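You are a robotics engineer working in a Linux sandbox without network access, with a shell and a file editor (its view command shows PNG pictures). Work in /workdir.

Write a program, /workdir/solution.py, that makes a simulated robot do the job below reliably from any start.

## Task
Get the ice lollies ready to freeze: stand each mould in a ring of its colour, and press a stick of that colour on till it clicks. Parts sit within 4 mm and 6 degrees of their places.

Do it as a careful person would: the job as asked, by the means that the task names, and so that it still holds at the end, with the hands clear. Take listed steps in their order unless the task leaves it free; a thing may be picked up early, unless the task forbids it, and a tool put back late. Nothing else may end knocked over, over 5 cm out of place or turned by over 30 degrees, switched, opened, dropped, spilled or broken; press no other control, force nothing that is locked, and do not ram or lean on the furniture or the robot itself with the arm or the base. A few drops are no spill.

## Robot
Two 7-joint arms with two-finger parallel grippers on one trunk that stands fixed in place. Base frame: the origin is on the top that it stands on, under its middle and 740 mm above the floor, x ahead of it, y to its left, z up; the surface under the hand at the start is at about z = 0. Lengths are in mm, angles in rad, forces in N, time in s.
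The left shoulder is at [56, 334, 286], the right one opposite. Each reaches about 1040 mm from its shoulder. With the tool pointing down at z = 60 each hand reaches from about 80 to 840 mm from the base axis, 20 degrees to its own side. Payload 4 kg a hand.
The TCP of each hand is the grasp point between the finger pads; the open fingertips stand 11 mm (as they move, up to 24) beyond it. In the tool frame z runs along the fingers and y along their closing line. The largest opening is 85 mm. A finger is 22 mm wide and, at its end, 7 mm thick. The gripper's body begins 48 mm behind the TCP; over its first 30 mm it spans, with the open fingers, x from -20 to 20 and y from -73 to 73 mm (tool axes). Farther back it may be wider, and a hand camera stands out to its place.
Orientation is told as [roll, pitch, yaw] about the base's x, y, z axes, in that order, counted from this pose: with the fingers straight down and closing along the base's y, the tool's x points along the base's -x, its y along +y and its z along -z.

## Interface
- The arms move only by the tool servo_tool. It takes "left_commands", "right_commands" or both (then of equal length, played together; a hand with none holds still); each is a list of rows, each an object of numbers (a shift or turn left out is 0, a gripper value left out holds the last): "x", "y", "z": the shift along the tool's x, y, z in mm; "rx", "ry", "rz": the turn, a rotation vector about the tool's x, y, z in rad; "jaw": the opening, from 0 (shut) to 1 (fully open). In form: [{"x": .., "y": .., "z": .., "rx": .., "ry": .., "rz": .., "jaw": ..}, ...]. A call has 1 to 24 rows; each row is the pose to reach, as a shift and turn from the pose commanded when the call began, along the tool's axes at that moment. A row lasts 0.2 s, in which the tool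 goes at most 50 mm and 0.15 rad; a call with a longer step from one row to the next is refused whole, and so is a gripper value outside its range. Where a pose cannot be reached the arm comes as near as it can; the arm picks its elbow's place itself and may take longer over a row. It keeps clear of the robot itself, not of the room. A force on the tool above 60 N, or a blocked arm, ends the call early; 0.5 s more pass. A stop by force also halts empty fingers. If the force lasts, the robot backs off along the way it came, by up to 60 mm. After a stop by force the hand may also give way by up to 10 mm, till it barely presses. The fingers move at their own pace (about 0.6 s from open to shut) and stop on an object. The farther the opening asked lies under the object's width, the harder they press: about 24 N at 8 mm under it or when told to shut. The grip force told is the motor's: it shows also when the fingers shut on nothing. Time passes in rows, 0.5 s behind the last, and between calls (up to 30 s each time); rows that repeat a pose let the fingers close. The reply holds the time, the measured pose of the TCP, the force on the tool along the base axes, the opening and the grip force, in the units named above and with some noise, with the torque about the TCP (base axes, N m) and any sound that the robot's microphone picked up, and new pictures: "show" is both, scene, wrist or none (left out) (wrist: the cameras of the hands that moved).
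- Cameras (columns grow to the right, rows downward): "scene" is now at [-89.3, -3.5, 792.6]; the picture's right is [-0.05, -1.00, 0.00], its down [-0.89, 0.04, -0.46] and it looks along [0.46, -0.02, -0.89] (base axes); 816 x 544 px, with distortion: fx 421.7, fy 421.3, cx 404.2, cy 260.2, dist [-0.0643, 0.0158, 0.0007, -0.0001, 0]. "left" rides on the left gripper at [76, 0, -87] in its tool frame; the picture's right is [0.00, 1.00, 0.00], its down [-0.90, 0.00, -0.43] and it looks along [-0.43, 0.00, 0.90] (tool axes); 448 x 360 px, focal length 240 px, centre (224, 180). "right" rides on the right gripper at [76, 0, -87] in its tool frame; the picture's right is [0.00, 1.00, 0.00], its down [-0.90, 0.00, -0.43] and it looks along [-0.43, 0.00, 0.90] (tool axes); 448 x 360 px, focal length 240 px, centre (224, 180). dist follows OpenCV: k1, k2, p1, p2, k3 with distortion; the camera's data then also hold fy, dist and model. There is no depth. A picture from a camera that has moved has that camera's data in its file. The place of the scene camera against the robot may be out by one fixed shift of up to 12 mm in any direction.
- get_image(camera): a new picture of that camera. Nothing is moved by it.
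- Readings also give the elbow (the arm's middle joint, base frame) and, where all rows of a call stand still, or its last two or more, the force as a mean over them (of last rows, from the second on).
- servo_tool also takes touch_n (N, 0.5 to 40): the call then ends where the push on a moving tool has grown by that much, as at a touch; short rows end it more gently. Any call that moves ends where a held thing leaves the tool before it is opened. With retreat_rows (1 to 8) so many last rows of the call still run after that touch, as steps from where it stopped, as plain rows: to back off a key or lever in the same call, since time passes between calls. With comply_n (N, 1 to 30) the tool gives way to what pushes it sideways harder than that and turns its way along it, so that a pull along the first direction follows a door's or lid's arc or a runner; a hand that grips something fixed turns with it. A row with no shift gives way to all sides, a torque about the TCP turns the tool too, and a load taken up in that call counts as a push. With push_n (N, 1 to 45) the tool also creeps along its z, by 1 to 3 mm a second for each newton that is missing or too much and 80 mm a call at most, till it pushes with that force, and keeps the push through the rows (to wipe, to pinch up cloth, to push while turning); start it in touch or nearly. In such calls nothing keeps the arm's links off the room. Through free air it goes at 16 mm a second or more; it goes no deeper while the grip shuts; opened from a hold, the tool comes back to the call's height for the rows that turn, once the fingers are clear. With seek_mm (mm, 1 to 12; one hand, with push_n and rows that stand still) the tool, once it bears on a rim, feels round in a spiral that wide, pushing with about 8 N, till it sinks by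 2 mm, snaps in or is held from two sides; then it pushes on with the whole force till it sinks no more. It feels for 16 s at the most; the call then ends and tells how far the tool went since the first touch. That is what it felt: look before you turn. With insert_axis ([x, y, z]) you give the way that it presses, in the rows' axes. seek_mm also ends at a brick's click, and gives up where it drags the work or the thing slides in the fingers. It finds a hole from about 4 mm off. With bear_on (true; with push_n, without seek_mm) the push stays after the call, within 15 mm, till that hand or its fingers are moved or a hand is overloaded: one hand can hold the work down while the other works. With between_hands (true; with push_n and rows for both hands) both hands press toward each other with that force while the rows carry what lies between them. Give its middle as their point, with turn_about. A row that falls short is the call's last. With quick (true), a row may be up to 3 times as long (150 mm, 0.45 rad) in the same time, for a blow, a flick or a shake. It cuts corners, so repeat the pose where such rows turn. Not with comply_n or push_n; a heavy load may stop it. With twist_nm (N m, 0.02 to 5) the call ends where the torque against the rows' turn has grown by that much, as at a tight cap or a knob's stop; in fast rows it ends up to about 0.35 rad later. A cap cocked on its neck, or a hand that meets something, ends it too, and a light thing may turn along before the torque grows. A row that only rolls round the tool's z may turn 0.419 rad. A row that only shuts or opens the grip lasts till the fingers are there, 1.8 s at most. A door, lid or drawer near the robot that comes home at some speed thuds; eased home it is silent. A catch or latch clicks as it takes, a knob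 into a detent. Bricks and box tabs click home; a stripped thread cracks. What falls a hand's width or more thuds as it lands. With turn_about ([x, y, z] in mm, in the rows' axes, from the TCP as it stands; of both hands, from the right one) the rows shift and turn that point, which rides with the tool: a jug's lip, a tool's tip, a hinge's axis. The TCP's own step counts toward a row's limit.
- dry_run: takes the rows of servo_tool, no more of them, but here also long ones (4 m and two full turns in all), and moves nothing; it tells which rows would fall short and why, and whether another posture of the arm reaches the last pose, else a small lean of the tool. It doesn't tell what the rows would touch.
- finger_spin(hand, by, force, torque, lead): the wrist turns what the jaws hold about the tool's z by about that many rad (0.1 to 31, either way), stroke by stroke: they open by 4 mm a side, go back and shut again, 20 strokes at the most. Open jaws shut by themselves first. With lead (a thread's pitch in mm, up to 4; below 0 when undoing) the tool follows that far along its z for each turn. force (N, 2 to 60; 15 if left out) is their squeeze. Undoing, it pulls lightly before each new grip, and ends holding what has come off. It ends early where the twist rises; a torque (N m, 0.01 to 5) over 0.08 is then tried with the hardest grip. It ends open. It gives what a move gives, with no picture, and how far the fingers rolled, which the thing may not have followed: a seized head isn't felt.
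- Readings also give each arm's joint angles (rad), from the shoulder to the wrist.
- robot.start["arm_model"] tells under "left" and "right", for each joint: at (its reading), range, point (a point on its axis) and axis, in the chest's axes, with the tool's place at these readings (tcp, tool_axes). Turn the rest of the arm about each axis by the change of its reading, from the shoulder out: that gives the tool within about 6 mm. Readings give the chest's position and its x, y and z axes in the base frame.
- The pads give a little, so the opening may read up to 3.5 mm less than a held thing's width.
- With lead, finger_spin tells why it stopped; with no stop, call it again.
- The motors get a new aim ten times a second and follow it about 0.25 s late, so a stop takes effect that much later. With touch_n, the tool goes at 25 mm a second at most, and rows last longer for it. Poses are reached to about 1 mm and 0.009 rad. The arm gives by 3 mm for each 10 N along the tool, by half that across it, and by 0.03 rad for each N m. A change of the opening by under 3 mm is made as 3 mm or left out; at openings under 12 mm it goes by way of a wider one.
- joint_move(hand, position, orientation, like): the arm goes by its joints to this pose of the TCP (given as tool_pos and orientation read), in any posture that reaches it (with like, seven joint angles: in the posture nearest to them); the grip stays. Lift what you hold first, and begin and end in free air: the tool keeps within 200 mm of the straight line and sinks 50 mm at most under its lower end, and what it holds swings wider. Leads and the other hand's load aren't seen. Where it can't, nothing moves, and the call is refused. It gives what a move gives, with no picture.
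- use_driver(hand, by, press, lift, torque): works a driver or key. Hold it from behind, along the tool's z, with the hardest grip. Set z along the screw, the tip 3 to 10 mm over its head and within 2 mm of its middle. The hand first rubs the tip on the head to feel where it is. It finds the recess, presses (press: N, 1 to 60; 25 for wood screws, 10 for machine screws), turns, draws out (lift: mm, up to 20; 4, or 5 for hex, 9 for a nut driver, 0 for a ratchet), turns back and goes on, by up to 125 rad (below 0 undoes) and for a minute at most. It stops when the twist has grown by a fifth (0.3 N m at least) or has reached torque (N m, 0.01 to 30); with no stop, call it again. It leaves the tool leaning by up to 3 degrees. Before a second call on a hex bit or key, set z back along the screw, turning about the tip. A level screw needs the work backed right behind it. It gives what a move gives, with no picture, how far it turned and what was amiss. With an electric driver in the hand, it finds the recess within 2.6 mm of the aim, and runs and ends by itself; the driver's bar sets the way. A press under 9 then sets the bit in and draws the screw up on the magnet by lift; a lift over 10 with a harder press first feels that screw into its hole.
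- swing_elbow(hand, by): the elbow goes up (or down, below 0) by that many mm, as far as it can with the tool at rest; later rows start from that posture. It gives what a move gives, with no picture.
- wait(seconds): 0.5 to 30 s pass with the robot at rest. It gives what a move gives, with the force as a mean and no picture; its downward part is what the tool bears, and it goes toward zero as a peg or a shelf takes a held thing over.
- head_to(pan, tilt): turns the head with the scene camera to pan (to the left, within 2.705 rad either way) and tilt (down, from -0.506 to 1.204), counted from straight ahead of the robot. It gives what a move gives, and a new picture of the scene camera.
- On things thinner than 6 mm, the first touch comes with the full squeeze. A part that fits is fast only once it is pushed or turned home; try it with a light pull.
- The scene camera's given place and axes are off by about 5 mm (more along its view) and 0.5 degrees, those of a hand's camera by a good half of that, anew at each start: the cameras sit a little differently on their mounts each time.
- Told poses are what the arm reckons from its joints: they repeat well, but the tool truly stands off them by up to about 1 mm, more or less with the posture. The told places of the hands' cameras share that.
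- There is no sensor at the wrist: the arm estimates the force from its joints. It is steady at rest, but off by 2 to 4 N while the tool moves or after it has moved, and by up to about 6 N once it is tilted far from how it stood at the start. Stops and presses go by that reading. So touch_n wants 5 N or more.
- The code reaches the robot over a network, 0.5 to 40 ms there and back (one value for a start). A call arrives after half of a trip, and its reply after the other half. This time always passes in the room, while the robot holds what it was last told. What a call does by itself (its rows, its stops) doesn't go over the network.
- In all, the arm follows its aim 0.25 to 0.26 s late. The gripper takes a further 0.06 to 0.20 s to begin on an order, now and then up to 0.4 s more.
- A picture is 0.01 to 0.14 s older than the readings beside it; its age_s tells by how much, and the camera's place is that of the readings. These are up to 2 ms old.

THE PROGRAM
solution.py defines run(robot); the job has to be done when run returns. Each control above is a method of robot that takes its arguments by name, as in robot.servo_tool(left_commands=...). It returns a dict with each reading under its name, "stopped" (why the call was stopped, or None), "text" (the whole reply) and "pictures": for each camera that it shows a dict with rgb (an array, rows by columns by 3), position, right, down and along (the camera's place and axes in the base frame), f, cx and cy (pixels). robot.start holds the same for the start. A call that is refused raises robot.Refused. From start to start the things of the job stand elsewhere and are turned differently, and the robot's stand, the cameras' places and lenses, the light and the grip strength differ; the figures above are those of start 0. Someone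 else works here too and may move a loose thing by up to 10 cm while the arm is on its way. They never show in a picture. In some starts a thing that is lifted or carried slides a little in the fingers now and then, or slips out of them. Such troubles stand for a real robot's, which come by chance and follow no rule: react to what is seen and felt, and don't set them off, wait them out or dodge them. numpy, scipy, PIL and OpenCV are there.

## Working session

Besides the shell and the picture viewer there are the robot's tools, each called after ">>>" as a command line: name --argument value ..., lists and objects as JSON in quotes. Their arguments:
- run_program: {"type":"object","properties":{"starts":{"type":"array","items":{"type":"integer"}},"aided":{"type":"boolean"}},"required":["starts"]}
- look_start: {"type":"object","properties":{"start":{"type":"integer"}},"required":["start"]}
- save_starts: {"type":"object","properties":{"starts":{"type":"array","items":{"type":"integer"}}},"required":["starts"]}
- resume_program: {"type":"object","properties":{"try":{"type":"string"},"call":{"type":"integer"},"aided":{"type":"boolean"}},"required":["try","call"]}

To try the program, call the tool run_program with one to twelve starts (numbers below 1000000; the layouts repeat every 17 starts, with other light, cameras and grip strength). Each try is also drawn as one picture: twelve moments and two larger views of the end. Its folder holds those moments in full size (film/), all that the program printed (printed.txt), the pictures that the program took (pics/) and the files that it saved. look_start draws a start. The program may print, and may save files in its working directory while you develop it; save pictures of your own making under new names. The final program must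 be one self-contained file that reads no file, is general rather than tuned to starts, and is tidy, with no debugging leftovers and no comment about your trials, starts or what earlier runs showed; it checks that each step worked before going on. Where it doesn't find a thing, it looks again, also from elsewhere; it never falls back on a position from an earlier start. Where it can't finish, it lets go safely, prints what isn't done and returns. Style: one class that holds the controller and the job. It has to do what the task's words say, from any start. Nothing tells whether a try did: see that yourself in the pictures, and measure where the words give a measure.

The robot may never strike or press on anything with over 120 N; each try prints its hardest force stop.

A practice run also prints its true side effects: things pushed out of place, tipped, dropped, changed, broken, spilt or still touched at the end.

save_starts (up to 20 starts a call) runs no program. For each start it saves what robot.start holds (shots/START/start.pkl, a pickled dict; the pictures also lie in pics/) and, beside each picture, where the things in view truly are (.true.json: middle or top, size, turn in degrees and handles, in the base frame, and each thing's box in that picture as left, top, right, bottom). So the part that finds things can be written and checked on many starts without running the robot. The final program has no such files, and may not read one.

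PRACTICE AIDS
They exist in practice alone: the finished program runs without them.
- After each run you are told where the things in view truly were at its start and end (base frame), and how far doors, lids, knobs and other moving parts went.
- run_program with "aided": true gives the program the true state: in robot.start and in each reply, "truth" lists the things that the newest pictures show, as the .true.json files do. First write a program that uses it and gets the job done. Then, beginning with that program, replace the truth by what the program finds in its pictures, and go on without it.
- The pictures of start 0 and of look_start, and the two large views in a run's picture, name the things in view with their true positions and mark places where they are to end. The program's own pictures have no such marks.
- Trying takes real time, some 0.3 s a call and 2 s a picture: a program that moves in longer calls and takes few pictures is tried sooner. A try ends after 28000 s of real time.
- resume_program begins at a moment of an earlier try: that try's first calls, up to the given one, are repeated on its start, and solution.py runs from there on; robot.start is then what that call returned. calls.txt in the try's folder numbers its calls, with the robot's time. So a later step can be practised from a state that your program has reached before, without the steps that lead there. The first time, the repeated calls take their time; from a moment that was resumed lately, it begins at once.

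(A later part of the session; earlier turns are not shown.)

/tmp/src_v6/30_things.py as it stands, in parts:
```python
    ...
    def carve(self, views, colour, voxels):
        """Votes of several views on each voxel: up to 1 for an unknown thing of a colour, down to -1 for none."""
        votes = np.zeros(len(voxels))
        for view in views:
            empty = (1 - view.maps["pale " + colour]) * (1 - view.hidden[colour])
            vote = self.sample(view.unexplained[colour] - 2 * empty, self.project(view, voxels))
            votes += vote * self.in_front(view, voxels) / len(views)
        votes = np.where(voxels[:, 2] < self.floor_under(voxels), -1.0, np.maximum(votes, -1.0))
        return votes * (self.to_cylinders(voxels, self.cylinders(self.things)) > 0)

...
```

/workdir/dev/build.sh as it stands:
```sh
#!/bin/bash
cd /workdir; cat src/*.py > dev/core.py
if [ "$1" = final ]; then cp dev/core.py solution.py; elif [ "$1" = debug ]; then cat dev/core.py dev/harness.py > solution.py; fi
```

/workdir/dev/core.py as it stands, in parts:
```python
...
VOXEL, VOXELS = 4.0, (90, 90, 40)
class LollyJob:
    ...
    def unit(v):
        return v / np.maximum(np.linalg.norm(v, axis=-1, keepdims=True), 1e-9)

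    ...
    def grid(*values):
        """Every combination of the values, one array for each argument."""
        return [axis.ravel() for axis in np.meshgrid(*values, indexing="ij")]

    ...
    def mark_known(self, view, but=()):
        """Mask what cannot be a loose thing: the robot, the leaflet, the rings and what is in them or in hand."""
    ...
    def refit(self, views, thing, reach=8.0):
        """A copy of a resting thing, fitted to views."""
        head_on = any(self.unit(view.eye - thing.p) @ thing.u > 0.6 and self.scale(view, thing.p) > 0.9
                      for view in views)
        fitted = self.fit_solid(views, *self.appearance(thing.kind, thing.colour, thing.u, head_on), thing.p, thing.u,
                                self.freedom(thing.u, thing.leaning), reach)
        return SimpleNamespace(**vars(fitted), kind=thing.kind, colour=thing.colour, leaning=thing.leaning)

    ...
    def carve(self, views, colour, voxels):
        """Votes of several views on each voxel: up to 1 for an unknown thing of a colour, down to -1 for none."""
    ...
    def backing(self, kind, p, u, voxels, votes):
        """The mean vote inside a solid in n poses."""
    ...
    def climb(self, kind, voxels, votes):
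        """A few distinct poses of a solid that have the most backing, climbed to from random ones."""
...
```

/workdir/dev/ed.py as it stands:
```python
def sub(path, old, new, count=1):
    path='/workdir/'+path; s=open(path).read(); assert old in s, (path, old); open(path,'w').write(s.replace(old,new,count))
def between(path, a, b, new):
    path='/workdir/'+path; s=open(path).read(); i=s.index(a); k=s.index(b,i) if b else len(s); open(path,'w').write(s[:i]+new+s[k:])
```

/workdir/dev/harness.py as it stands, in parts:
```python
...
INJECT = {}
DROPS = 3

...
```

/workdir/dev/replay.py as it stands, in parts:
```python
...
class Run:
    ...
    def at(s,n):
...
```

View /tmp/m.png

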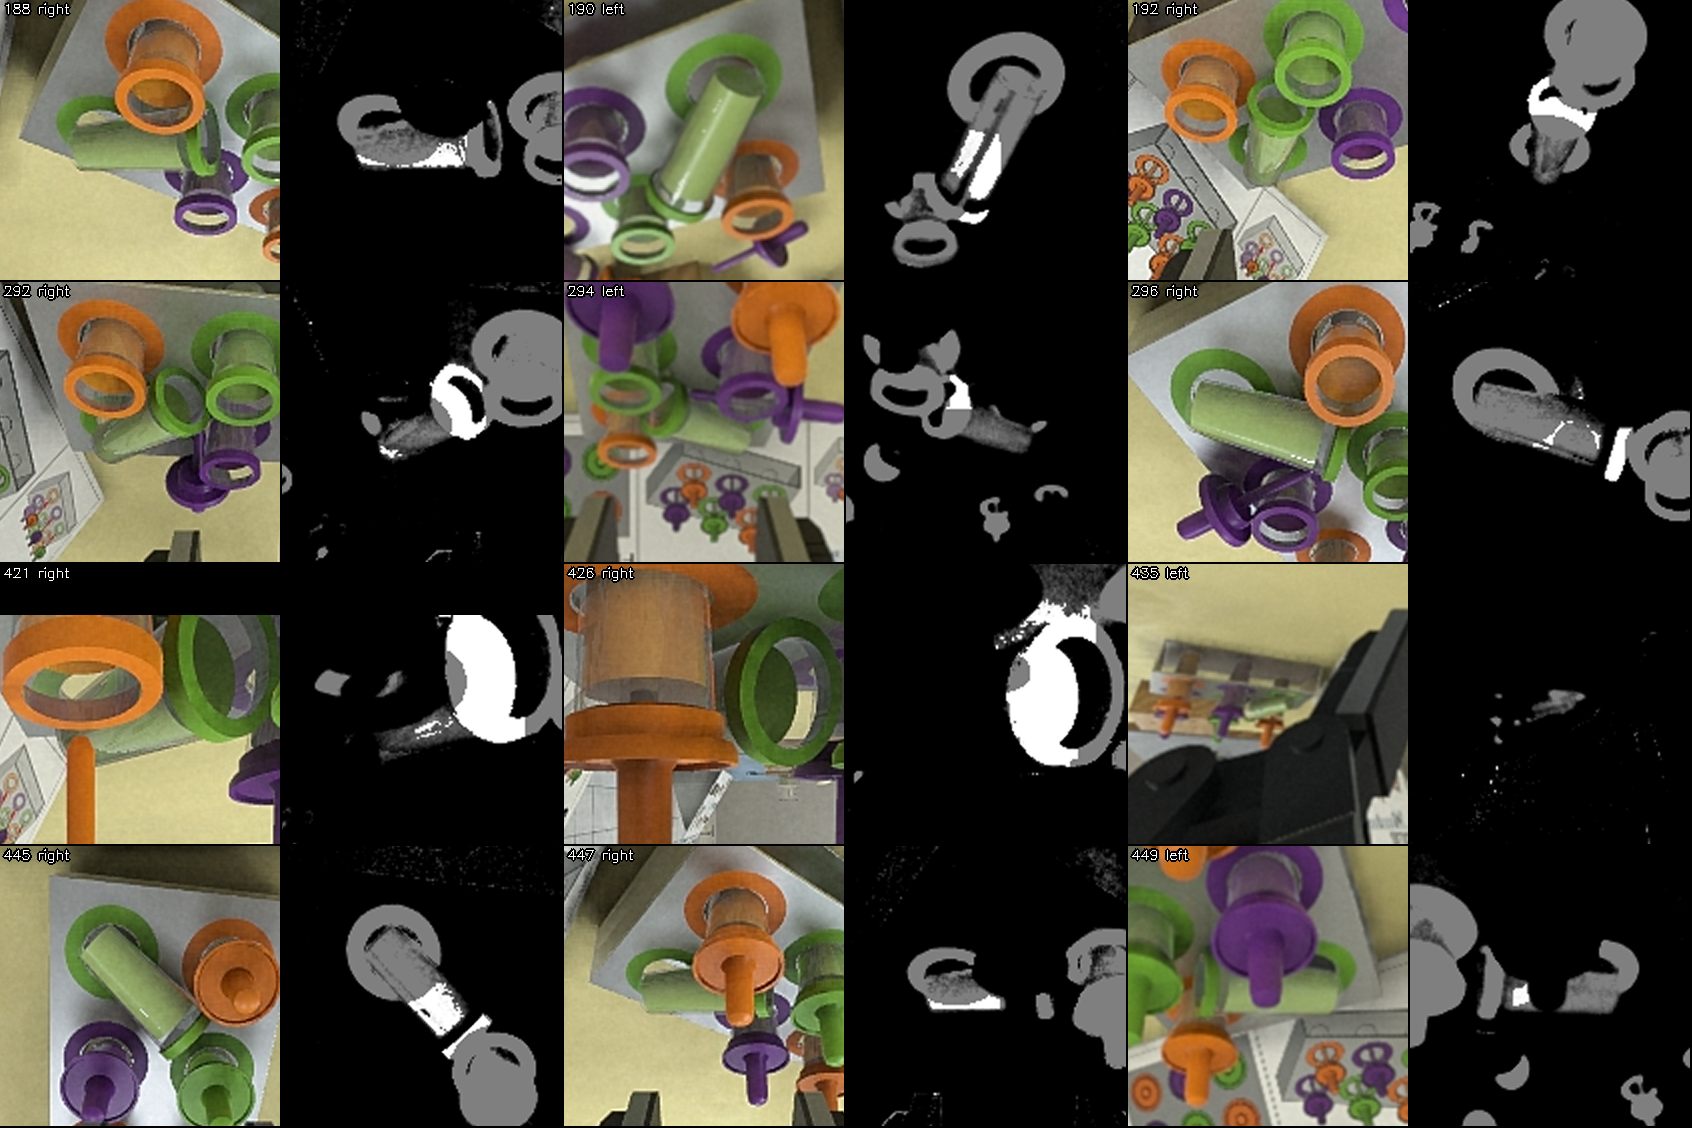

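```bash
cd /workdir; cat > /tmp/a.py <<'E'
import sys; sys.path.insert(0,'dev')
from replay import *
np.set_printoptions(precision=2,suppress=True,linewidth=200)
r=Run('020_start126')
c=np.array([492,-157,65.])
def trial(ns):
    vs=[r.at(n)[1] for n in ns]; j=r.j
    j.things=[t for t in j.things if not(t.ring is None and t.colour=='green' and t.kind=='mould')]
    for v in vs: j.mark_known(v)
    spot=j.stand
    voxels = VOXEL * np.column_stack(j.grid(*map(np.arange, VOXELS))); voxels[:, :2] += spot[:2] - voxels[-1, :2] / 2
    votes=j.carve(vs,'green',voxels); print(ns,'votes>.4',(votes>.4).sum())
    if (votes>.4).sum()>0:
      for p,u in j.climb('mould',voxels,votes):
        t=j.refit(vs,SimpleNamespace(kind='mould',colour='green',p=p,u=u,leaning=True),5.)
        print('  ',t.p-40*t.u-c,t.u,'q%.2f s%.2f b%.2f'%(t.quality,t.sight,j.backing('mould',t.p[None],t.u[None],voxels,votes)[0]))
    u=j.unit(np.array([-.74,-.66,.1])); t=j.refit(vs,SimpleNamespace(kind='mould',colour='green',p=c+40*u,u=u,leaning=True),5.)
    print('  true',t.p-40*t.u-c,t.u,'q%.2f s%.2f b%.2f'%(t.quality,t.sight,j.backing('mould',t.p[None],t.u[None],voxels,votes)[0]))
for ns in ((188,190,192),(292,294,296),(445,447,449)): trial(ns)
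E
python3 /tmp/a.py
```

```text
(188, 190, 192) votes>.4 143
   [ -2.19 -34.41  -2.23] [ 0.39 -0.92  0.05] q0.00 s0.03 b0.06
   [ -2.25 -39.44   4.1 ] [ 0.36 -0.9   0.24] q-0.03 s0.12 b0.05
   [ -6.04 -32.73  -1.48] [ 0.54 -0.84 -0.08] q0.36 s0.22 b0.02
   [-32.43 -12.28  -2.32] [ 0.82 -0.57 -0.  ] q0.34 s0.19 b-0.10
   [-46.   -16.12   0.57] [-0.43 -0.81  0.4 ] q0.78 s0.28 b-0.19
   [  0.31 -36.92   6.  ] [ 0.53 -0.79  0.31] q-0.01 s0.26 b0.04
   [-25.96   3.71 -11.76] [-0.73  0.65 -0.2 ] q0.39 s0.17 b-0.19
   [-32.98  -2.28  -2.58] [-0.8   0.59 -0.11] q0.29 s0.21 b-0.00
  true [-0.44 -0.57  1.37] [-0.72 -0.68  0.1 ] q0.82 s0.45 b-0.16
(292, 294, 296) votes>.4 87
   [-23.89 -41.39  21.13] [ 0.01  0.71 -0.7 ] q0.54 s0.36 b0.05
   [-20.   -37.74  17.72] [ 0.13  0.68 -0.72] q0.52 s0.26 b0.00
   [-18.62 -42.42  19.77] [ 0.18  0.65 -0.74] q0.61 s0.32 b-0.01
   [-19.01 -30.34  31.86] [-0.11 -0.82  0.56] q0.49 s0.39 b-0.45
   [-11.13 -45.06  17.22] [-0.88  0.47 -0.07] q0.48 s0.18 b0.01
   [-22.93 -29.95  29.63] [ 0.02 -0.81  0.58] q0.61 s0.35 b-0.33
   [ -5.06 -40.26   8.33] [ 0.68 -0.73  0.01] q0.36 s0.34 b0.02
   [ -7.14 -44.57  16.77] [ 0.79 -0.6   0.09] q0.35 s0.35 b0.00
  true [-1.8  -0.17  1.06] [-0.67 -0.73  0.11] q0.80 s0.55 b-0.30
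(445, 447, 449) votes>.4 38
   [-31.03  10.29  -2.13] [-0.68  0.64 -0.37] q0.50 s0.19 b-0.02
   [-23.76   7.23   2.93] [-0.86  0.52 -0.04] q0.38 s0.03 b-0.04
   [-43.93   9.84   0.42] [ 0.87 -0.49 -0.04] q0.39 s0.22 b-0.08
   [-26.57 -25.08   4.  ] [-0.72 -0.69 -0.06] q0.57 s0.20 b-0.05
   [-32.83  12.27  10.94] [-0.7   0.63  0.33] q-0.00 s0.08 b0.01
   [-29.8   12.09   5.76] [-0.74  0.67  0.05] q-0.00 s0.07 b0.01
   [-29.6    5.95  -8.04] [-0.62  0.52 -0.6 ] q0.50 s0.21 b-0.12
   [-21.   -16.88   7.2 ] [-0.78 -0.61  0.13] q0.66 s0.23 b-0.02
  true [-1.56  0.06  1.55] [-0.68 -0.73  0.09] q0.83 s0.35 b-0.02
```

```bash
cd /workdir; cat dev/bench_tri.py; time python3 dev/bench_tri.py '0[12][7-90]_*' > /tmp/tri_old.txt 2>&1; tail -5 /tmp/tri_old.txt; wc -l /tmp/tri_old.txt
```

```text
"""Several-view judgement of the stand's surroundings, in the logged inspection views."""
import sys; sys.path.insert(0,'dev')
from replay import *
import time,re
def cases(pat):
    for d in sorted(glob.glob('runs/'+pat)):
        if not os.path.exists(d+'/debug.txt'): continue
        marks=[(int(a),b) for a,b in re.findall(r'^== #(\d+) t\d+ (\w+)',open(d+'/debug.txt').read(),re.M)]
        spans=[(a,b) for (a,w),(b,_) in zip(marks,marks[1:]) if w=='inspect']
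        try: r=Run(d)
        except Exception as e: continue
        for a,b in spans:
            ns=[n for n in r.views if a<n<=b and r.camera(n)!='scene']
            if len(ns)>=2: yield d,r,ns
def err(t,T):
    c=t.p-t.u*(40 if t.kind=='mould' else 11.5)
    return min([np.linalg.norm(c-x['centre']) for x in T if x['name']==t.colour+' lolly '+t.kind],default=999)
if __name__=='__main__':
    for d,r,ns in cases(sys.argv[1]):
        V=[];T=[]
        for n in ns: j,v,t=r.at(n); V.append(v); T+=t or []
        for t in j.things: vars(t).setdefault('layings',0)
        j.things=[t for t in j.things if not(t.kind=='stick' and t.ring is not None and not t.clicked)]
        j.track_things(v); before=list(j.things); t0=time.time()
        j.sort_out(V,j.stand)
        out=['+%s %s e%.0f q%.2f'%(t.colour[0],t.kind,err(t,T),t.quality) for t in j.things if not any(t is o for o in before)]
        out+=['-%s %s e%.0f'%(t.colour[0],t.kind,err(t,T)) for t in before if not any(t is o for o in j.things)]
        out+=['!%s %s e%.0f'%(t.colour[0],t.kind,err(t,T)) for t in j.loose() if 5<err(t,T)<999 and any(t is o for o in before) and np.linalg.norm(t.p[:2]-j.stand[:2])<200]
        print(d[6:].replace('_start',' '),ns[0],len(ns),'%.0fs'%(time.time()-t0),'; '.join(out),flush=True)
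20 132 365 3 3s 
20 132 502 3 3s 
20 133 56 3 5s 
20 133 150 3 3s 
20 133 256 3 4s 
93 /tmp/tri_old.txt
real	6m53.495s
user	11m11.600s
sys	0m4.177s
```

```bash
cd /workdir; python3 - <<'E'
import sys; sys.path.insert(0,'/workdir/dev')
from ed import *
sub('src/30_things.py','''            empty = (1 - view.maps["pale " + colour]) * (1 - view.hidden[colour])
''','''            empty = np.maximum(1 - 2 * view.maps["pale " + colour], 0) * (1 - view.hidden[colour])
''')
E
dev/build.sh debug; python3 /tmp/a.py | awk '/votes|true|q0.[789]/'; export OMP_NUM_THREADS=1 OPENBLAS_NUM_THREADS=1; python3 dev/bench_tri.py '0[12][7-90]_*' > /tmp/tri_new.txt 2>&1; diff <(sed 's/ [0-9]*s / /' /tmp/tri_old.txt) <(sed 's/ [0-9]*s / /' /tmp/tri_new.txt) | grep '^[<>]'
```

```text
(188, 190, 192) votes>.4 191
   [-0.53 -0.52  1.62] [-0.72 -0.69  0.09] q0.80 s0.45 b0.08
   [-44.83 -15.29   2.68] [-0.47 -0.82  0.33] q0.78 s0.25 b-0.09
   [-40.41 -15.92   4.82] [-0.56 -0.8   0.23] q0.79 s0.20 b-0.14
  true [-0.44 -0.57  1.37] [-0.72 -0.68  0.1 ] q0.82 s0.45 b0.08
(292, 294, 296) votes>.4 110
   [-25.46  -7.84  12.7 ] [-0.19 -0.97  0.14] q0.72 s0.14 b-0.19
  true [-1.8  -0.17  1.06] [-0.67 -0.73  0.11] q0.80 s0.55 b-0.01
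(445, 447, 449) votes>.4 47
   [-1.59  0.03  1.69] [-0.68 -0.73  0.09] q0.83 s0.35 b0.09
   [-1.68 -0.17  1.64] [-0.68 -0.72  0.09] q0.82 s0.34 b0.10
  true [-1.56  0.06  1.55] [-0.68 -0.73  0.09] q0.83 s0.35 b0.09
< 17 109 335 3 +g stick e1 q0.84; +p stick e1 q0.87; -g stick e54; -p stick e26; -p stick e106
< 17 111 226 2 +g stick e3 q0.84
> 17 109 335 3 +g stick e1 q0.84; +p stick e1 q0.86; -g stick e54; -p stick e26; -p stick e106
> 17 111 226 2 +g stick e4 q0.81
< 17 111 435 3 +p stick e3 q0.86
< 17 111 449 3 +p stick e3 q0.88
< 17 111 472 3 +p stick e3 q0.88
> 17 111 435 3 +p stick e3 q0.87
> 17 111 449 3 +p stick e2 q0.87
> 17 111 472 3 +p stick e3 q0.87
< 18 109 275 3 +p stick e2 q0.85; -p stick e123
< 18 109 340 3 +p stick e1 q0.90; -p stick e136
> 18 109 275 3 +p stick e1 q0.89; -p stick e123
> 18 109 340 3 +p stick e1 q0.89; -p stick e136
< 20 125 176 3 +o stick e1 q0.89; -o stick e23
> 20 125 176 3 +o stick e4 q0.81; -o stick e23
< 20 126 188 3 
> 20 126 188 3 +g mould e2 q0.80
< 20 128 282 3 
> 20 128 282 3 +g mould e2 q0.87
```

```bash
cd /workdir; sed -i 's/^DROPS = 3/DROPS = 0/' dev/harness.py; cp -r src /tmp/src_v7; dev/build.sh final; awk 'length>120' solution.py; wc -l solution.py; python3 - <<'E'
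import ast,re,collections
s=open('/workdir/solution.py').read(); t=ast.parse(s)
words=collections.Counter(re.findall(r'\w+',s))
names=[n.name for n in ast.walk(t) if isinstance(n,ast.FunctionDef)]+[x.id for n in t.body if isinstance(n,ast.Assign) for x in ast.walk(n.targets[0]) if isinstance(x,ast.Name)]
print('unused',[n for n in names if words[n]<2])
print([n.name for n in t.body if isinstance(n,(ast.ClassDef,ast.FunctionDef))])
E
grep -n -E "open\(|truth|pickle|print\(|time\." solution.py
```

```text
1902 solution.py
unused ['__init__']
['LollyJob', 'run']
1841:            print(f"{step.__name__}: {trouble}")
1898:            print("Not done:", job)
```

>>> run_program --starts '[204,205,206,207,208,209,210,211,212]'

```text
start 204: the program ran to its end; ended at 572 s after 360 calls; force stops 0; side effects: none; picture: runs/021_start204/film.png
truly, at the start (base frame, mm): lolly stand middle [350.0, 12.0, 25.0], turned -90.0 degrees; green lolly mould middle [535.0, 195.0, 40.0], turned 37.0 degrees; purple lolly mould middle [352.0, 414.0, 40.0], turned 127.0 degrees; orange lolly mould middle [428.0, 201.0, 40.0], turned -107.0 degrees; orange lolly mould middle [198.0, 207.0, 40.0], turned -14.0 degrees; green lolly mould middle [218.0, 44.0, 40.0], turned -37.0 degrees; purple lolly mould middle [493.0, 96.0, 40.0], turned 120.0 degrees; green lolly stick middle [220.0, -306.0, 23.0], turned -69.0 degrees; purple lolly stick middle [473.0, -303.0, 23.0], turned 2.0 degrees; orange lolly stick middle [166.0, 114.0, 23.0], turned 4.0 degrees; orange lolly stick middle [494.0, -205.0, 23.0], turned -167.0 degrees; green lolly stick middle [370.0, -447.0, 23.0], turned 13.0 degrees; purple lolly stick middle [199.0, -137.0, 23.0], turned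 -156.0 degrees; stick holder middle [340.0, -270.0, 30.0], turned -90.0 degrees; leaflet middle [697.0, -34.0, 133.0], turned -88.0 degrees
truly, at the end (base frame, mm): lolly stand middle [350.0, 12.0, 25.0], turned -90.0 degrees; green lolly mould middle [384.0, 12.0, 45.0], turned 6.0 degrees; purple lolly mould middle [314.0, 13.0, 45.0], turned 65.0 degrees; orange lolly mould middle [385.0, 82.0, 45.0], turned -137.0 degrees; orange lolly mould middle [315.0, -58.0, 45.0], turned -59.0 degrees; green lolly mould middle [315.0, 82.0, 45.0], turned -21.0 degrees; purple lolly mould middle [385.0, -57.0, 45.0], turned 101.0 degrees; green lolly stick middle [384.0, 12.0, 74.0], turned -172.0 degrees; purple lolly stick middle [385.0, -57.0, 74.0], turned -60.0 degrees; orange lolly stick middle [315.0, -58.0, 74.0], turned -30.0 degrees; orange lolly stick middle [385.0, 82.0, 74.0], turned 87.0 degrees; green lolly stick middle [315.0, 82.0, 74.0], turned -46.0 degrees; purple lolly stick middle [314.0, 13.0, 74.0], turned 169.0 degrees
take: the green stick is not in the fingers

start 205: the program ran to its end; ended at 523 s after 327 calls; force stops 0; side effects: none; picture: runs/021_start205/film.png
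truly, at the start (base frame, mm): lolly stand middle [300.0, -50.0, 25.0], turned -90.0 degrees; green lolly mould middle [472.0, 309.0, 40.0], turned 136.0 degrees; purple lolly mould middle [350.0, 305.0, 40.0], turned 32.0 degrees; orange lolly mould middle [141.0, 31.0, 40.0], turned 4.0 degrees; orange lolly mould middle [284.0, 165.0, 40.0], turned 123.0 degrees; green lolly mould middle [177.0, 313.0, 40.0], turned -134.0 degrees; purple lolly mould middle [159.0, 239.0, 40.0], turned 159.0 degrees; green lolly stick middle [255.0, -384.0, 56.0], turned -90.0 degrees; purple lolly stick middle [151.0, -189.0, 23.0], turned -134.0 degrees; orange lolly stick middle [32.0, -156.0, 23.0], turned -144.0 degrees; orange lolly stick middle [467.0, -333.0, 23.0], turned 52.0 degrees; green lolly stick middle [270.0, -475.0, 18.0], turned -93.0 degrees; purple lolly stick middle [414.0, -217.0, 23.0], turned 126.0 degrees; leaflet middle [614.0, -10.0, 133.0], turned -82.0 degrees; stick holder middle [290.0, -320.0, 30.0], turned -90.0 degrees
truly, at the end (base frame, mm): lolly stand middle [300.0, -50.0, 25.0], turned -90.0 degrees; green lolly mould middle [335.0, -49.0, 45.0], turned 91.0 degrees; purple lolly mould middle [335.0, -120.0, 45.0], turned -14.0 degrees; orange lolly mould middle [266.0, -121.0, 45.0], turned 34.0 degrees; orange lolly mould middle [336.0, 20.0, 45.0], turned 94.0 degrees; green lolly mould middle [266.0, 19.0, 45.0], turned -135.0 degrees; purple lolly mould middle [265.0, -49.0, 45.0], turned 159.0 degrees; green lolly stick middle [335.0, -49.0, 74.0], turned -90.0 degrees; purple lolly stick middle [265.0, -49.0, 74.0], turned -152.0 degrees; orange lolly stick middle [266.0, -121.0, 74.0], turned 179.0 degrees; orange lolly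 stick middle [336.0, 20.0, 74.0], turned 168.0 degrees; green lolly stick middle [266.0, 19.0, 74.0], turned 3.0 degrees; purple lolly stick middle [335.0, -120.0, 74.0], turned 105.0 degrees

start 206: the program ran to its end; ended at 716 s after 425 calls; force stops 0; side effects: none; picture: runs/021_start206/film.png
truly, at the start (base frame, mm): lolly stand middle [406.0, 72.0, 25.0], turned 2.0 degrees; green lolly mould middle [169.0, 64.0, 40.0], turned -140.0 degrees; purple lolly mould middle [230.0, 187.0, 40.0], turned 0.0 degrees; orange lolly mould middle [401.0, 243.0, 40.0], turned 63.0 degrees; orange lolly mould middle [513.0, 223.0, 40.0], turned -44.0 degrees; green lolly mould middle [484.0, -74.0, 40.0], turned -64.0 degrees; purple lolly mould middle [421.0, 391.0, 40.0], turned -67.0 degrees; green lolly stick middle [178.0, -342.0, 23.0], turned -61.0 degrees; purple lolly stick middle [207.0, -14.0, 23.0], turned 180.0 degrees; orange lolly stick middle [217.0, -93.0, 23.0], turned 18.0 degrees; orange lolly stick middle [361.0, -461.0, 23.0], turned -3.0 degrees; green lolly stick middle [473.0, -226.0, 23.0], turned 41.0 degrees; purple lolly stick middle [144.0, -181.0, 23.0], turned -164.0 degrees; leaflet middle [661.0, -72.0, 133.0], turned -92.0 degrees; stick holder middle [340.0, -270.0, 30.0], turned -90.0 degrees
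truly, at the end (base frame, mm): lolly stand middle [406.0, 72.0, 25.0], turned 2.0 degrees; green lolly mould middle [338.0, 34.0, 45.0], turned -170.0 degrees; purple lolly mould middle [408.0, 36.0, 45.0], turned 16.0 degrees; orange lolly mould middle [335.0, 104.0, 45.0], turned 33.0 degrees; orange lolly mould middle [478.0, 40.0, 45.0], turned -58.0 degrees; green lolly mould middle [404.0, 108.0, 45.0], turned -49.0 degrees; purple lolly mould middle [474.0, 110.0, 45.0], turned -97.0 degrees; green lolly stick middle [338.0, 34.0, 74.0], turned -146.0 degrees; purple lolly stick middle [474.0, 110.0, 74.0], turned 90.0 degrees; orange lolly stick middle [478.0, 40.0, 74.0], turned 45.0 degrees; orange lolly stick middle [335.0, 104.0, 74.0], turned -131.0 degrees; green lolly stick middle [404.0, 108.0, 74.0], turned 174.0 degrees; purple lolly stick middle [408.0, 36.0, 74.0], turned -136.0 degrees
deliver: the orange stick is not in the fingers
take: the hand's goal has moved

start 207: the program ran to its end; ended at 629 s after 391 calls; force stops 0; side effects: none; picture: runs/021_start207/film.png
truly, at the start (base frame, mm): lolly stand middle [300.0, 50.0, 25.0], turned -90.0 degrees; green lolly mould middle [417.0, 151.0, 40.0], turned 91.0 degrees; purple lolly mould middle [154.0, 334.0, 40.0], turned -30.0 degrees; orange lolly mould middle [238.0, 357.0, 40.0], turned -178.0 degrees; orange lolly mould middle [154.0, 137.0, 40.0], turned -119.0 degrees; green lolly mould middle [424.0, 229.0, 40.0], turned -44.0 degrees; purple lolly mould middle [353.0, 288.0, 40.0], turned 25.0 degrees; green lolly stick middle [433.0, -81.0, 23.0], turned -112.0 degrees; purple lolly stick middle [531.0, -152.0, 23.0], turned -143.0 degrees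; orange lolly stick middle [253.0, -151.0, 56.0], turned -88.0 degrees; orange lolly stick middle [101.0, -157.0, 23.0], turned -142.0 degrees; green lolly stick middle [473.0, -346.0, 23.0], turned -149.0 degrees; purple lolly stick middle [256.0, -215.0, 56.0], turned -88.0 degrees; leaflet middle [607.0, 134.0, 133.0], turned -84.0 degrees; stick holder middle [291.0, -214.0, 30.0], turned -88.0 degrees
truly, at the end (base frame, mm): lolly stand middle [300.0, 50.0, 25.0], turned -90.0 degrees; green lolly mould middle [266.0, 120.0, 45.0], turned 74.0 degrees; purple lolly mould middle [265.0, 50.0, 45.0], turned -111.0 degrees; orange lolly mould middle [265.0, -20.0, 45.0], turned -163.0 degrees; orange lolly mould middle [335.0, 120.0, 45.0], turned -149.0 degrees; green lolly mould middle [335.0, 50.0, 45.0], turned -74.0 degrees; purple lolly mould middle [334.0, -20.0, 45.0], turned -27.0 degrees; green lolly stick middle [335.0, 50.0, 74.0], turned -167.0 degrees; purple lolly stick middle [265.0, 50.0, 74.0], turned -3.0 degrees; orange lolly stick middle [265.0, -20.0, 74.0], turned -75.0 degrees; orange lolly stick middle [335.0, 120.0, 74.0], turned 60.0 degrees; green lolly stick middle [266.0, 120.0, 74.0], turned -17.0 degrees; purple lolly stick middle [334.0, -20.0, 74.0], turned -73.0 degrees
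deliver: the purple mould is not in the fingers
deliver: the purple mould is not in the fingers

start 208: the program ran to its end; ended at 574 s after 344 calls; force stops 0; side effects: none; picture: runs/021_start208/film.png
truly, at the start (base frame, mm): lolly stand middle [440.0, 131.0, 25.0], turned -175.0 degrees; green lolly mould middle [357.0, 445.0, 40.0], turned -32.0 degrees; purple lolly mould middle [435.0, 276.0, 40.0], turned -43.0 degrees; orange lolly mould middle [192.0, 139.0, 40.0], turned -37.0 degrees; orange lolly mould middle [243.0, 481.0, 40.0], turned -172.0 degrees; green lolly mould middle [336.0, 330.0, 40.0], turned -48.0 degrees; purple lolly mould middle [250.0, 354.0, 40.0], turned -62.0 degrees; green lolly stick middle [386.0, -347.0, 23.0], turned 174.0 degrees; purple lolly stick middle [467.0, -57.0, 23.0], turned -123.0 degrees; orange lolly stick middle [220.0, -104.0, 23.0], turned -37.0 degrees; orange lolly stick middle [144.0, 41.0, 23.0], turned 19.0 degrees; green lolly stick middle [124.0, -220.0, 23.0], turned -40.0 degrees; purple lolly stick middle [305.0, -170.0, 56.0], turned -90.0 degrees; stick holder middle [340.0, -170.0, 30.0], turned -90.0 degrees; leaflet middle [681.0, 171.0, 133.0], turned -93.0 degrees
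truly, at the end (base frame, mm): lolly stand middle [440.0, 131.0, 25.0], turned -175.0 degrees; green lolly mould middle [507.0, 173.0, 45.0], turned -76.0 degrees; purple lolly mould middle [437.0, 166.0, 45.0], turned -58.0 degrees; orange lolly mould middle [366.0, 161.0, 45.0], turned -51.0 degrees; orange lolly mould middle [513.0, 104.0, 45.0], turned 128.0 degrees; green lolly mould middle [443.0, 98.0, 45.0], turned -78.0 degrees; purple lolly mould middle [373.0, 89.0, 45.0], turned -91.0 degrees; green lolly stick middle [507.0, 173.0, 74.0], turned 124.0 degrees; purple lolly stick middle [437.0, 166.0, 74.0], turned 90.0 degrees; orange lolly stick middle [513.0, 104.0, 74.0], turned -121.0 degrees; orange lolly stick middle [366.0, 161.0, 74.0], turned 50.0 degrees; green lolly stick middle [444.0, 97.0, 74.0], turned -60.0 degrees; purple lolly stick middle [373.0, 89.0, 74.0], turned -71.0 degrees
take: the green stick is not where it was
deliver: the right hand fell short of its pose
deliver: the orange stick is not in the fingers

start 209: the program ran to its end; ended at 517 s after 331 calls; force stops 0; side effects: none; picture: runs/021_start209/film.png
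truly, at the start (base frame, mm): lolly stand middle [451.0, -28.0, 25.0], turned 161.0 degrees; green lolly mould middle [525.0, 348.0, 40.0], turned -107.0 degrees; purple lolly mould middle [190.0, 399.0, 40.0], turned 91.0 degrees; orange lolly mould middle [451.0, 173.0, 40.0], turned 58.0 degrees; orange lolly mould middle [317.0, 170.0, 40.0], turned -123.0 degrees; green lolly mould middle [397.0, 312.0, 40.0], turned 162.0 degrees; purple lolly mould middle [288.0, 311.0, 40.0], turned -42.0 degrees; green lolly stick middle [214.0, -146.0, 23.0], turned 121.0 degrees; purple lolly stick middle [346.0, -460.0, 23.0], turned 179.0 degrees; orange lolly stick middle [176.0, -260.0, 23.0], turned -171.0 degrees; orange lolly stick middle [495.0, -340.0, 23.0], turned -176.0 degrees; green lolly stick middle [150.0, -358.0, 23.0], turned -91.0 degrees; purple lolly stick middle [215.0, 4.0, 23.0], turned 39.0 degrees; stick holder middle [340.0, -270.0, 30.0], turned -90.0 degrees; leaflet middle [711.0, 30.0, 133.0], turned -89.0 degrees
truly, at the end (base frame, mm): lolly stand middle [451.0, -28.0, 25.0], turned 161.0 degrees; green lolly mould middle [530.0, -18.0, 45.0], turned -152.0 degrees; purple lolly mould middle [464.0, 6.0, 45.0], turned 76.0 degrees; orange lolly mould middle [395.0, 28.0, 45.0], turned 43.0 degrees; orange lolly mould middle [506.0, -83.0, 45.0], turned -138.0 degrees; green lolly mould middle [440.0, -61.0, 45.0], turned 117.0 degrees; purple lolly mould middle [374.0, -38.0, 45.0], turned -79.0 degrees; green lolly stick middle [530.0, -18.0, 74.0], turned 120.0 degrees; purple lolly stick middle [374.0, -38.0, 74.0], turned -45.0 degrees; orange lolly stick middle [506.0, -83.0, 74.0], turned -144.0 degrees; orange lolly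 stick middle [395.0, 28.0, 74.0], turned 144.0 degrees; green lolly stick middle [440.0, -61.0, 74.0], turned 46.0 degrees; purple lolly stick middle [464.0, 6.0, 74.0], turned 60.0 degrees

start 210: the program ran to its end; ended at 889 s after 520 calls; force stops 0; side effects: none; picture: runs/021_start210/film.png
truly, at the start (base frame, mm): lolly stand middle [220.0, 128.0, 25.0], turned -102.0 degrees; green lolly mould middle [488.0, 417.0, 40.0], turned 88.0 degrees; purple lolly mould middle [212.0, 342.0, 40.0], turned 103.0 degrees; orange lolly mould middle [450.0, 208.0, 40.0], turned -32.0 degrees; orange lolly mould middle [409.0, 490.0, 40.0], turned 70.0 degrees; green lolly mould middle [353.0, 317.0, 40.0], turned 150.0 degrees; purple lolly mould middle [416.0, 332.0, 40.0], turned 88.0 degrees; green lolly stick middle [185.0, -69.0, 23.0], turned -148.0 degrees; purple lolly stick middle [434.0, 50.0, 23.0], turned 16.0 degrees; orange lolly stick middle [305.0, -141.0, 56.0], turned -90.0 degrees; orange lolly stick middle [172.0, -258.0, 23.0], turned -133.0 degrees; green lolly stick middle [492.0, -39.0, 23.0], turned 174.0 degrees; purple lolly stick middle [511.0, -269.0, 23.0], turned 74.0 degrees; stick holder middle [340.0, -205.0, 30.0], turned -90.0 degrees; leaflet middle [660.0, 44.0, 133.0], turned -90.0 degrees
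truly, at the end (base frame, mm): lolly stand middle [220.0, 128.0, 25.0], turned -102.0 degrees; green lolly mould middle [200.0, 204.0, 45.0], turned 117.0 degrees; purple lolly mould middle [241.0, 53.0, 45.0], turned 12.0 degrees; orange lolly mould middle [173.0, 67.0, 45.0], turned -107.0 degrees; orange lolly mould middle [268.0, 189.0, 45.0], turned 42.0 degrees; green lolly mould middle [254.0, 120.0, 45.0], turned 155.0 degrees; purple lolly mould middle [186.0, 135.0, 45.0], turned -91.0 degrees; green lolly stick middle [200.0, 204.0, 74.0], turned 40.0 degrees; purple lolly stick middle [186.0, 135.0, 74.0], turned -4.0 degrees; orange lolly stick middle [173.0, 67.0, 74.0], turned -60.0 degrees; orange lolly stick middle [268.0, 189.0, 74.0], turned -87.0 degrees; green lolly stick middle [254.0, 120.0, 74.0], turned 111.0 degrees; purple lolly stick middle [241.0, 53.0, 74.0], turned 162.0 degrees
deliver: the purple mould is not in the fingers
deliver: the mould does not come to stand in its ring
deliver: the mould does not come to stand in its ring
take: the orange stick is not where it was
deliver: the green stick is not in the fingers
take: the green stick is not in the fingers

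start 211: the program ran to its end; ended at 663 s after 384 calls; force stops 0; side effects: none; picture: runs/021_start211/film.png
truly, at the start (base frame, mm): lolly stand middle [435.0, -167.0, 25.0], turned 174.0 degrees; green lolly mould middle [209.0, -216.0, 40.0], turned 35.0 degrees; purple lolly mould middle [371.0, 10.0, 40.0], turned 123.0 degrees; orange lolly mould middle [155.0, -110.0, 40.0], turned -4.0 degrees; orange lolly mould middle [482.0, 232.0, 40.0], turned 34.0 degrees; green lolly mould middle [238.0, 84.0, 40.0], turned 150.0 degrees; purple lolly mould middle [497.0, 46.0, 40.0], turned -172.0 degrees; purple lolly stick middle [517.0, -484.0, 23.0], turned -21.0 degrees; orange lolly stick middle [115.0, -205.0, 23.0], turned -100.0 degrees; orange lolly stick middle [308.0, -336.0, 23.0], turned 159.0 degrees; purple lolly stick middle [470.0, -342.0, 23.0], turned -161.0 degrees; stick holder middle [340.0, -470.0, 30.0], turned -90.0 degrees; leaflet middle [666.0, -163.0, 133.0], turned -90.0 degrees
truly, at the end (base frame, mm): lolly stand middle [435.0, -167.0, 25.0], turned 174.0 degrees; green lolly mould middle [432.0, -202.0, 45.0], turned -40.0 degrees; purple lolly mould middle [438.0, -132.0, 45.0], turned 107.0 degrees; orange lolly mould middle [370.0, -126.0, 45.0], turned -31.0 degrees; orange lolly mould middle [502.0, -209.0, 45.0], turned 34.0 degrees; green lolly mould middle [508.0, -140.0, 45.0], turned 90.0 degrees; purple lolly mould middle [361.0, -196.0, 45.0], turned 171.0 degrees; green lolly stick middle [432.0, -202.0, 74.0], turned 106.0 degrees; purple lolly stick middle [361.0, -196.0, 74.0], turned -90.0 degrees; orange lolly stick middle [502.0, -209.0, 74.0], turned 149.0 degrees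; orange lolly stick middle [370.0, -126.0, 74.0], turned -167.0 degrees; green lolly stick middle [508.0, -140.0, 74.0], turned 139.0 degrees; purple lolly stick middle [438.0, -132.0, 74.0], turned 0.0 degrees; stick holder middle [340.0, -470.0, 30.0], turned -90.0 degrees
take: the purple stick is not in the fingers

start 212: the program ran to its end; ended at 539 s after 344 calls; force stops 0; side effects: none; picture: runs/021_start212/film.png
truly, at the start (base frame, mm): lolly stand middle [208.0, -19.0, 25.0], turned -80.0 degrees; green lolly mould middle [324.0, 147.0, 40.0], turned 148.0 degrees; purple lolly mould middle [457.0, 288.0, 40.0], turned 59.0 degrees; orange lolly mould middle [393.0, 8.0, 40.0], turned 44.0 degrees; orange lolly mould middle [218.0, 341.0, 40.0], turned 70.0 degrees; green lolly mould middle [292.0, 221.0, 40.0], turned -29.0 degrees; purple lolly mould middle [220.0, 432.0, 40.0], turned 80.0 degrees; green lolly stick middle [173.0, -215.0, 23.0], turned 94.0 degrees; purple lolly stick middle [375.0, -270.0, 56.0], turned -90.0 degrees; orange lolly stick middle [491.0, -221.0, 23.0], turned -162.0 degrees; orange lolly stick middle [199.0, -374.0, 23.0], turned -93.0 degrees; green lolly stick middle [375.0, -104.0, 23.0], turned -22.0 degrees; purple lolly stick middle [503.0, -437.0, 23.0], turned -45.0 degrees; leaflet middle [651.0, 89.0, 133.0], turned -90.0 degrees; stick holder middle [340.0, -270.0, 30.0], turned -90.0 degrees
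truly, at the end (base frame, mm): lolly stand middle [208.0, -19.0, 25.0], turned -80.0 degrees; green lolly mould middle [243.0, -13.0, 45.0], turned 119.0 degrees; purple lolly mould middle [254.0, -82.0, 45.0], turned -2.0 degrees; orange lolly mould middle [232.0, 56.0, 45.0], turned 28.0 degrees; orange lolly mould middle [186.0, -94.0, 45.0], turned 111.0 degrees; green lolly mould middle [163.0, 45.0, 45.0], turned -89.0 degrees; purple lolly mould middle [174.0, -25.0, 45.0], turned -70.0 degrees; green lolly stick middle [163.0, 45.0, 74.0], turned -13.0 degrees; purple lolly stick middle [254.0, -82.0, 74.0], turned -45.0 degrees; orange lolly stick middle [186.0, -94.0, 74.0], turned 4.0 degrees; orange lolly stick middle [232.0, 56.0, 74.0], turned 46.0 degrees; green lolly stick middle [243.0, -13.0, 74.0], turned 31.0 degrees; purple lolly stick middle [174.0, -25.0, 74.0], turned 16.0 degrees
```

```bash
cd /workdir; ls runs/021_start210 runs/021_start210/film; head -5 runs/021_start210/calls.txt | cut -c1-250; for d in runs/021_*; do echo $d $(grep -c -E "snap|click" $d/calls.txt) $(ls $d/pics/*.png | wc -l); done; cat > dev/ends.py <<'E'
"""Sheet of the last scene picture of each try, cropped round the coloured things."""
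import cv2,glob,sys,os,numpy as np
ims=[]
for d in sorted(sum((glob.glob('/workdir/runs/'+a) for a in sys.argv[1:]),[])):
    fs=sorted(glob.glob(d+'/pics/*.png'),key=lambda f:int(os.path.basename(f).split('_')[0]))
    f=[f for f in fs if not f.endswith('scene.png')][-1]
    im=cv2.imread(f); cv2.putText(im,d[-3:],(5,25),0,.8,(0,0,0),4); cv2.putText(im,d[-3:],(5,25),0,.8,(255,255,255),2); ims.append(im[:290])
while len(ims)%3: ims.append(ims[0]*0)
cv2.imwrite('/tmp/m.png',np.vstack([np.hstack(ims[i:i+3]) for i in range(0,len(ims),3)]))
E
python3 dev/ends.py '021_*'
```

```text
runs/021_start210:
calls.txt
film
film.png
pics
printed.txt
solution.py

runs/021_start210/film:
00_0s.png
01_51s.png
02_89s.png
03_142s.png
04_211s.png
05_308s.png
06_415s.png
07_524s.png
08_614s.png
09_711s.png
10_779s.png
11_889s.png
1 3.4 s joint_move
2 3.4 s get_image
3 5.4 s joint_move
4 7.0 s joint_move
5 7.0 s get_image
runs/021_start204 0 96
runs/021_start205 0 88
runs/021_start206 0 108
runs/021_start207 0 107
runs/021_start208 0 93
runs/021_start209 0 89
runs/021_start210 0 138
runs/021_start211 0 109
runs/021_start212 0 92
```

View /tmp/m.png

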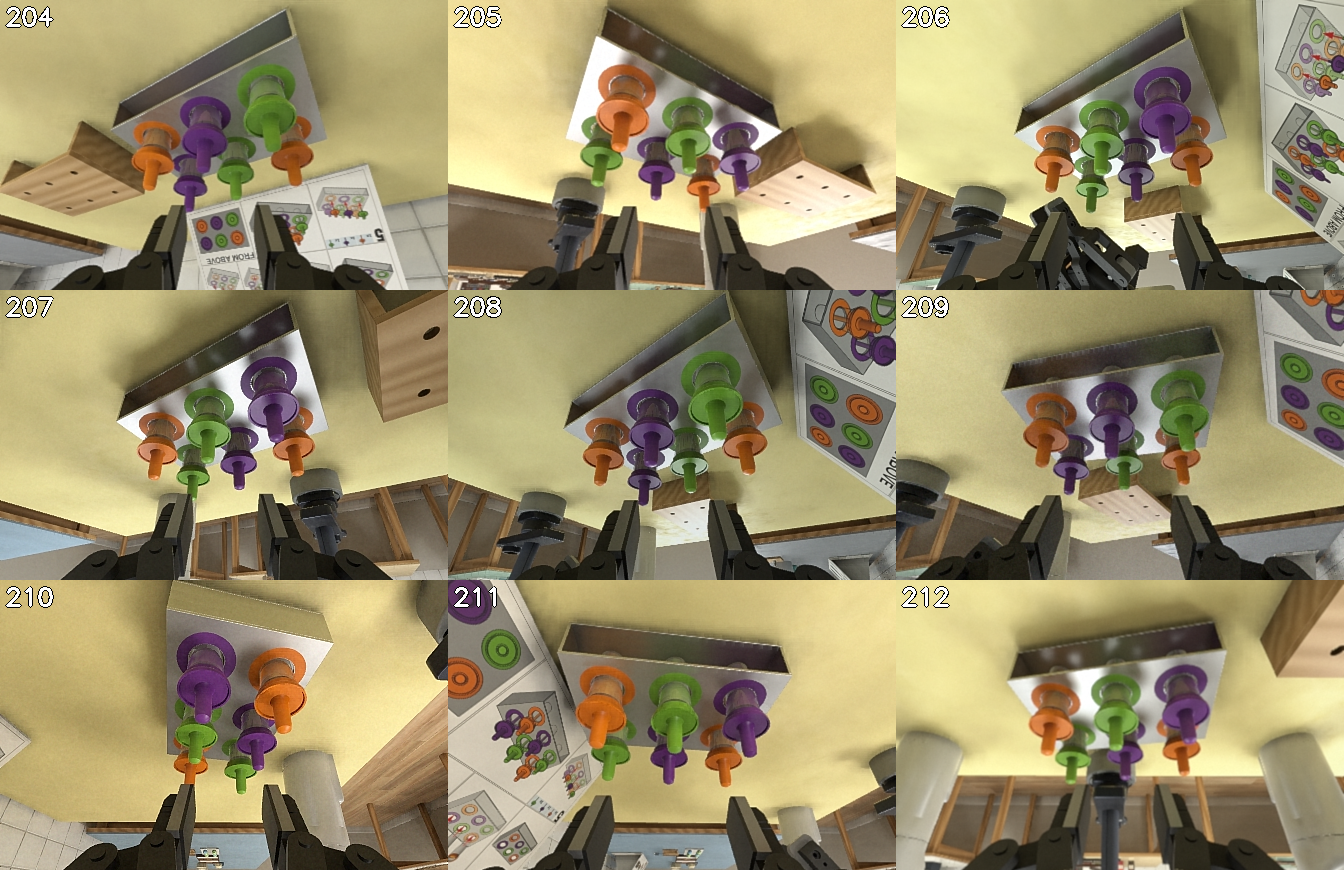

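```bash
cd /workdir && ls && wc -l solution.py && cat dev/ends.py && ls -d */ | head -50
```

```text
dev
pics
runs
shots
solution.py
src
start0
1902 solution.py
"""Sheet of the last scene picture of each try, cropped round the coloured things."""
import cv2,glob,sys,os,numpy as np
ims=[]
for d in sorted(sum((glob.glob('/workdir/runs/'+a) for a in sys.argv[1:]),[])):
    fs=sorted(glob.glob(d+'/pics/*.png'),key=lambda f:int(os.path.basename(f).split('_')[0]))
    f=[f for f in fs if not f.endswith('scene.png')][-1]
    im=cv2.imread(f); cv2.putText(im,d[-3:],(5,25),0,.8,(0,0,0),4); cv2.putText(im,d[-3:],(5,25),0,.8,(255,255,255),2); ims.append(im[:290])
while len(ims)%3: ims.append(ims[0]*0)
cv2.imwrite('/tmp/m.png',np.vstack([np.hstack(ims[i:i+3]) for i in range(0,len(ims),3)]))
dev/
pics/
runs/
shots/
src/
start0/
```

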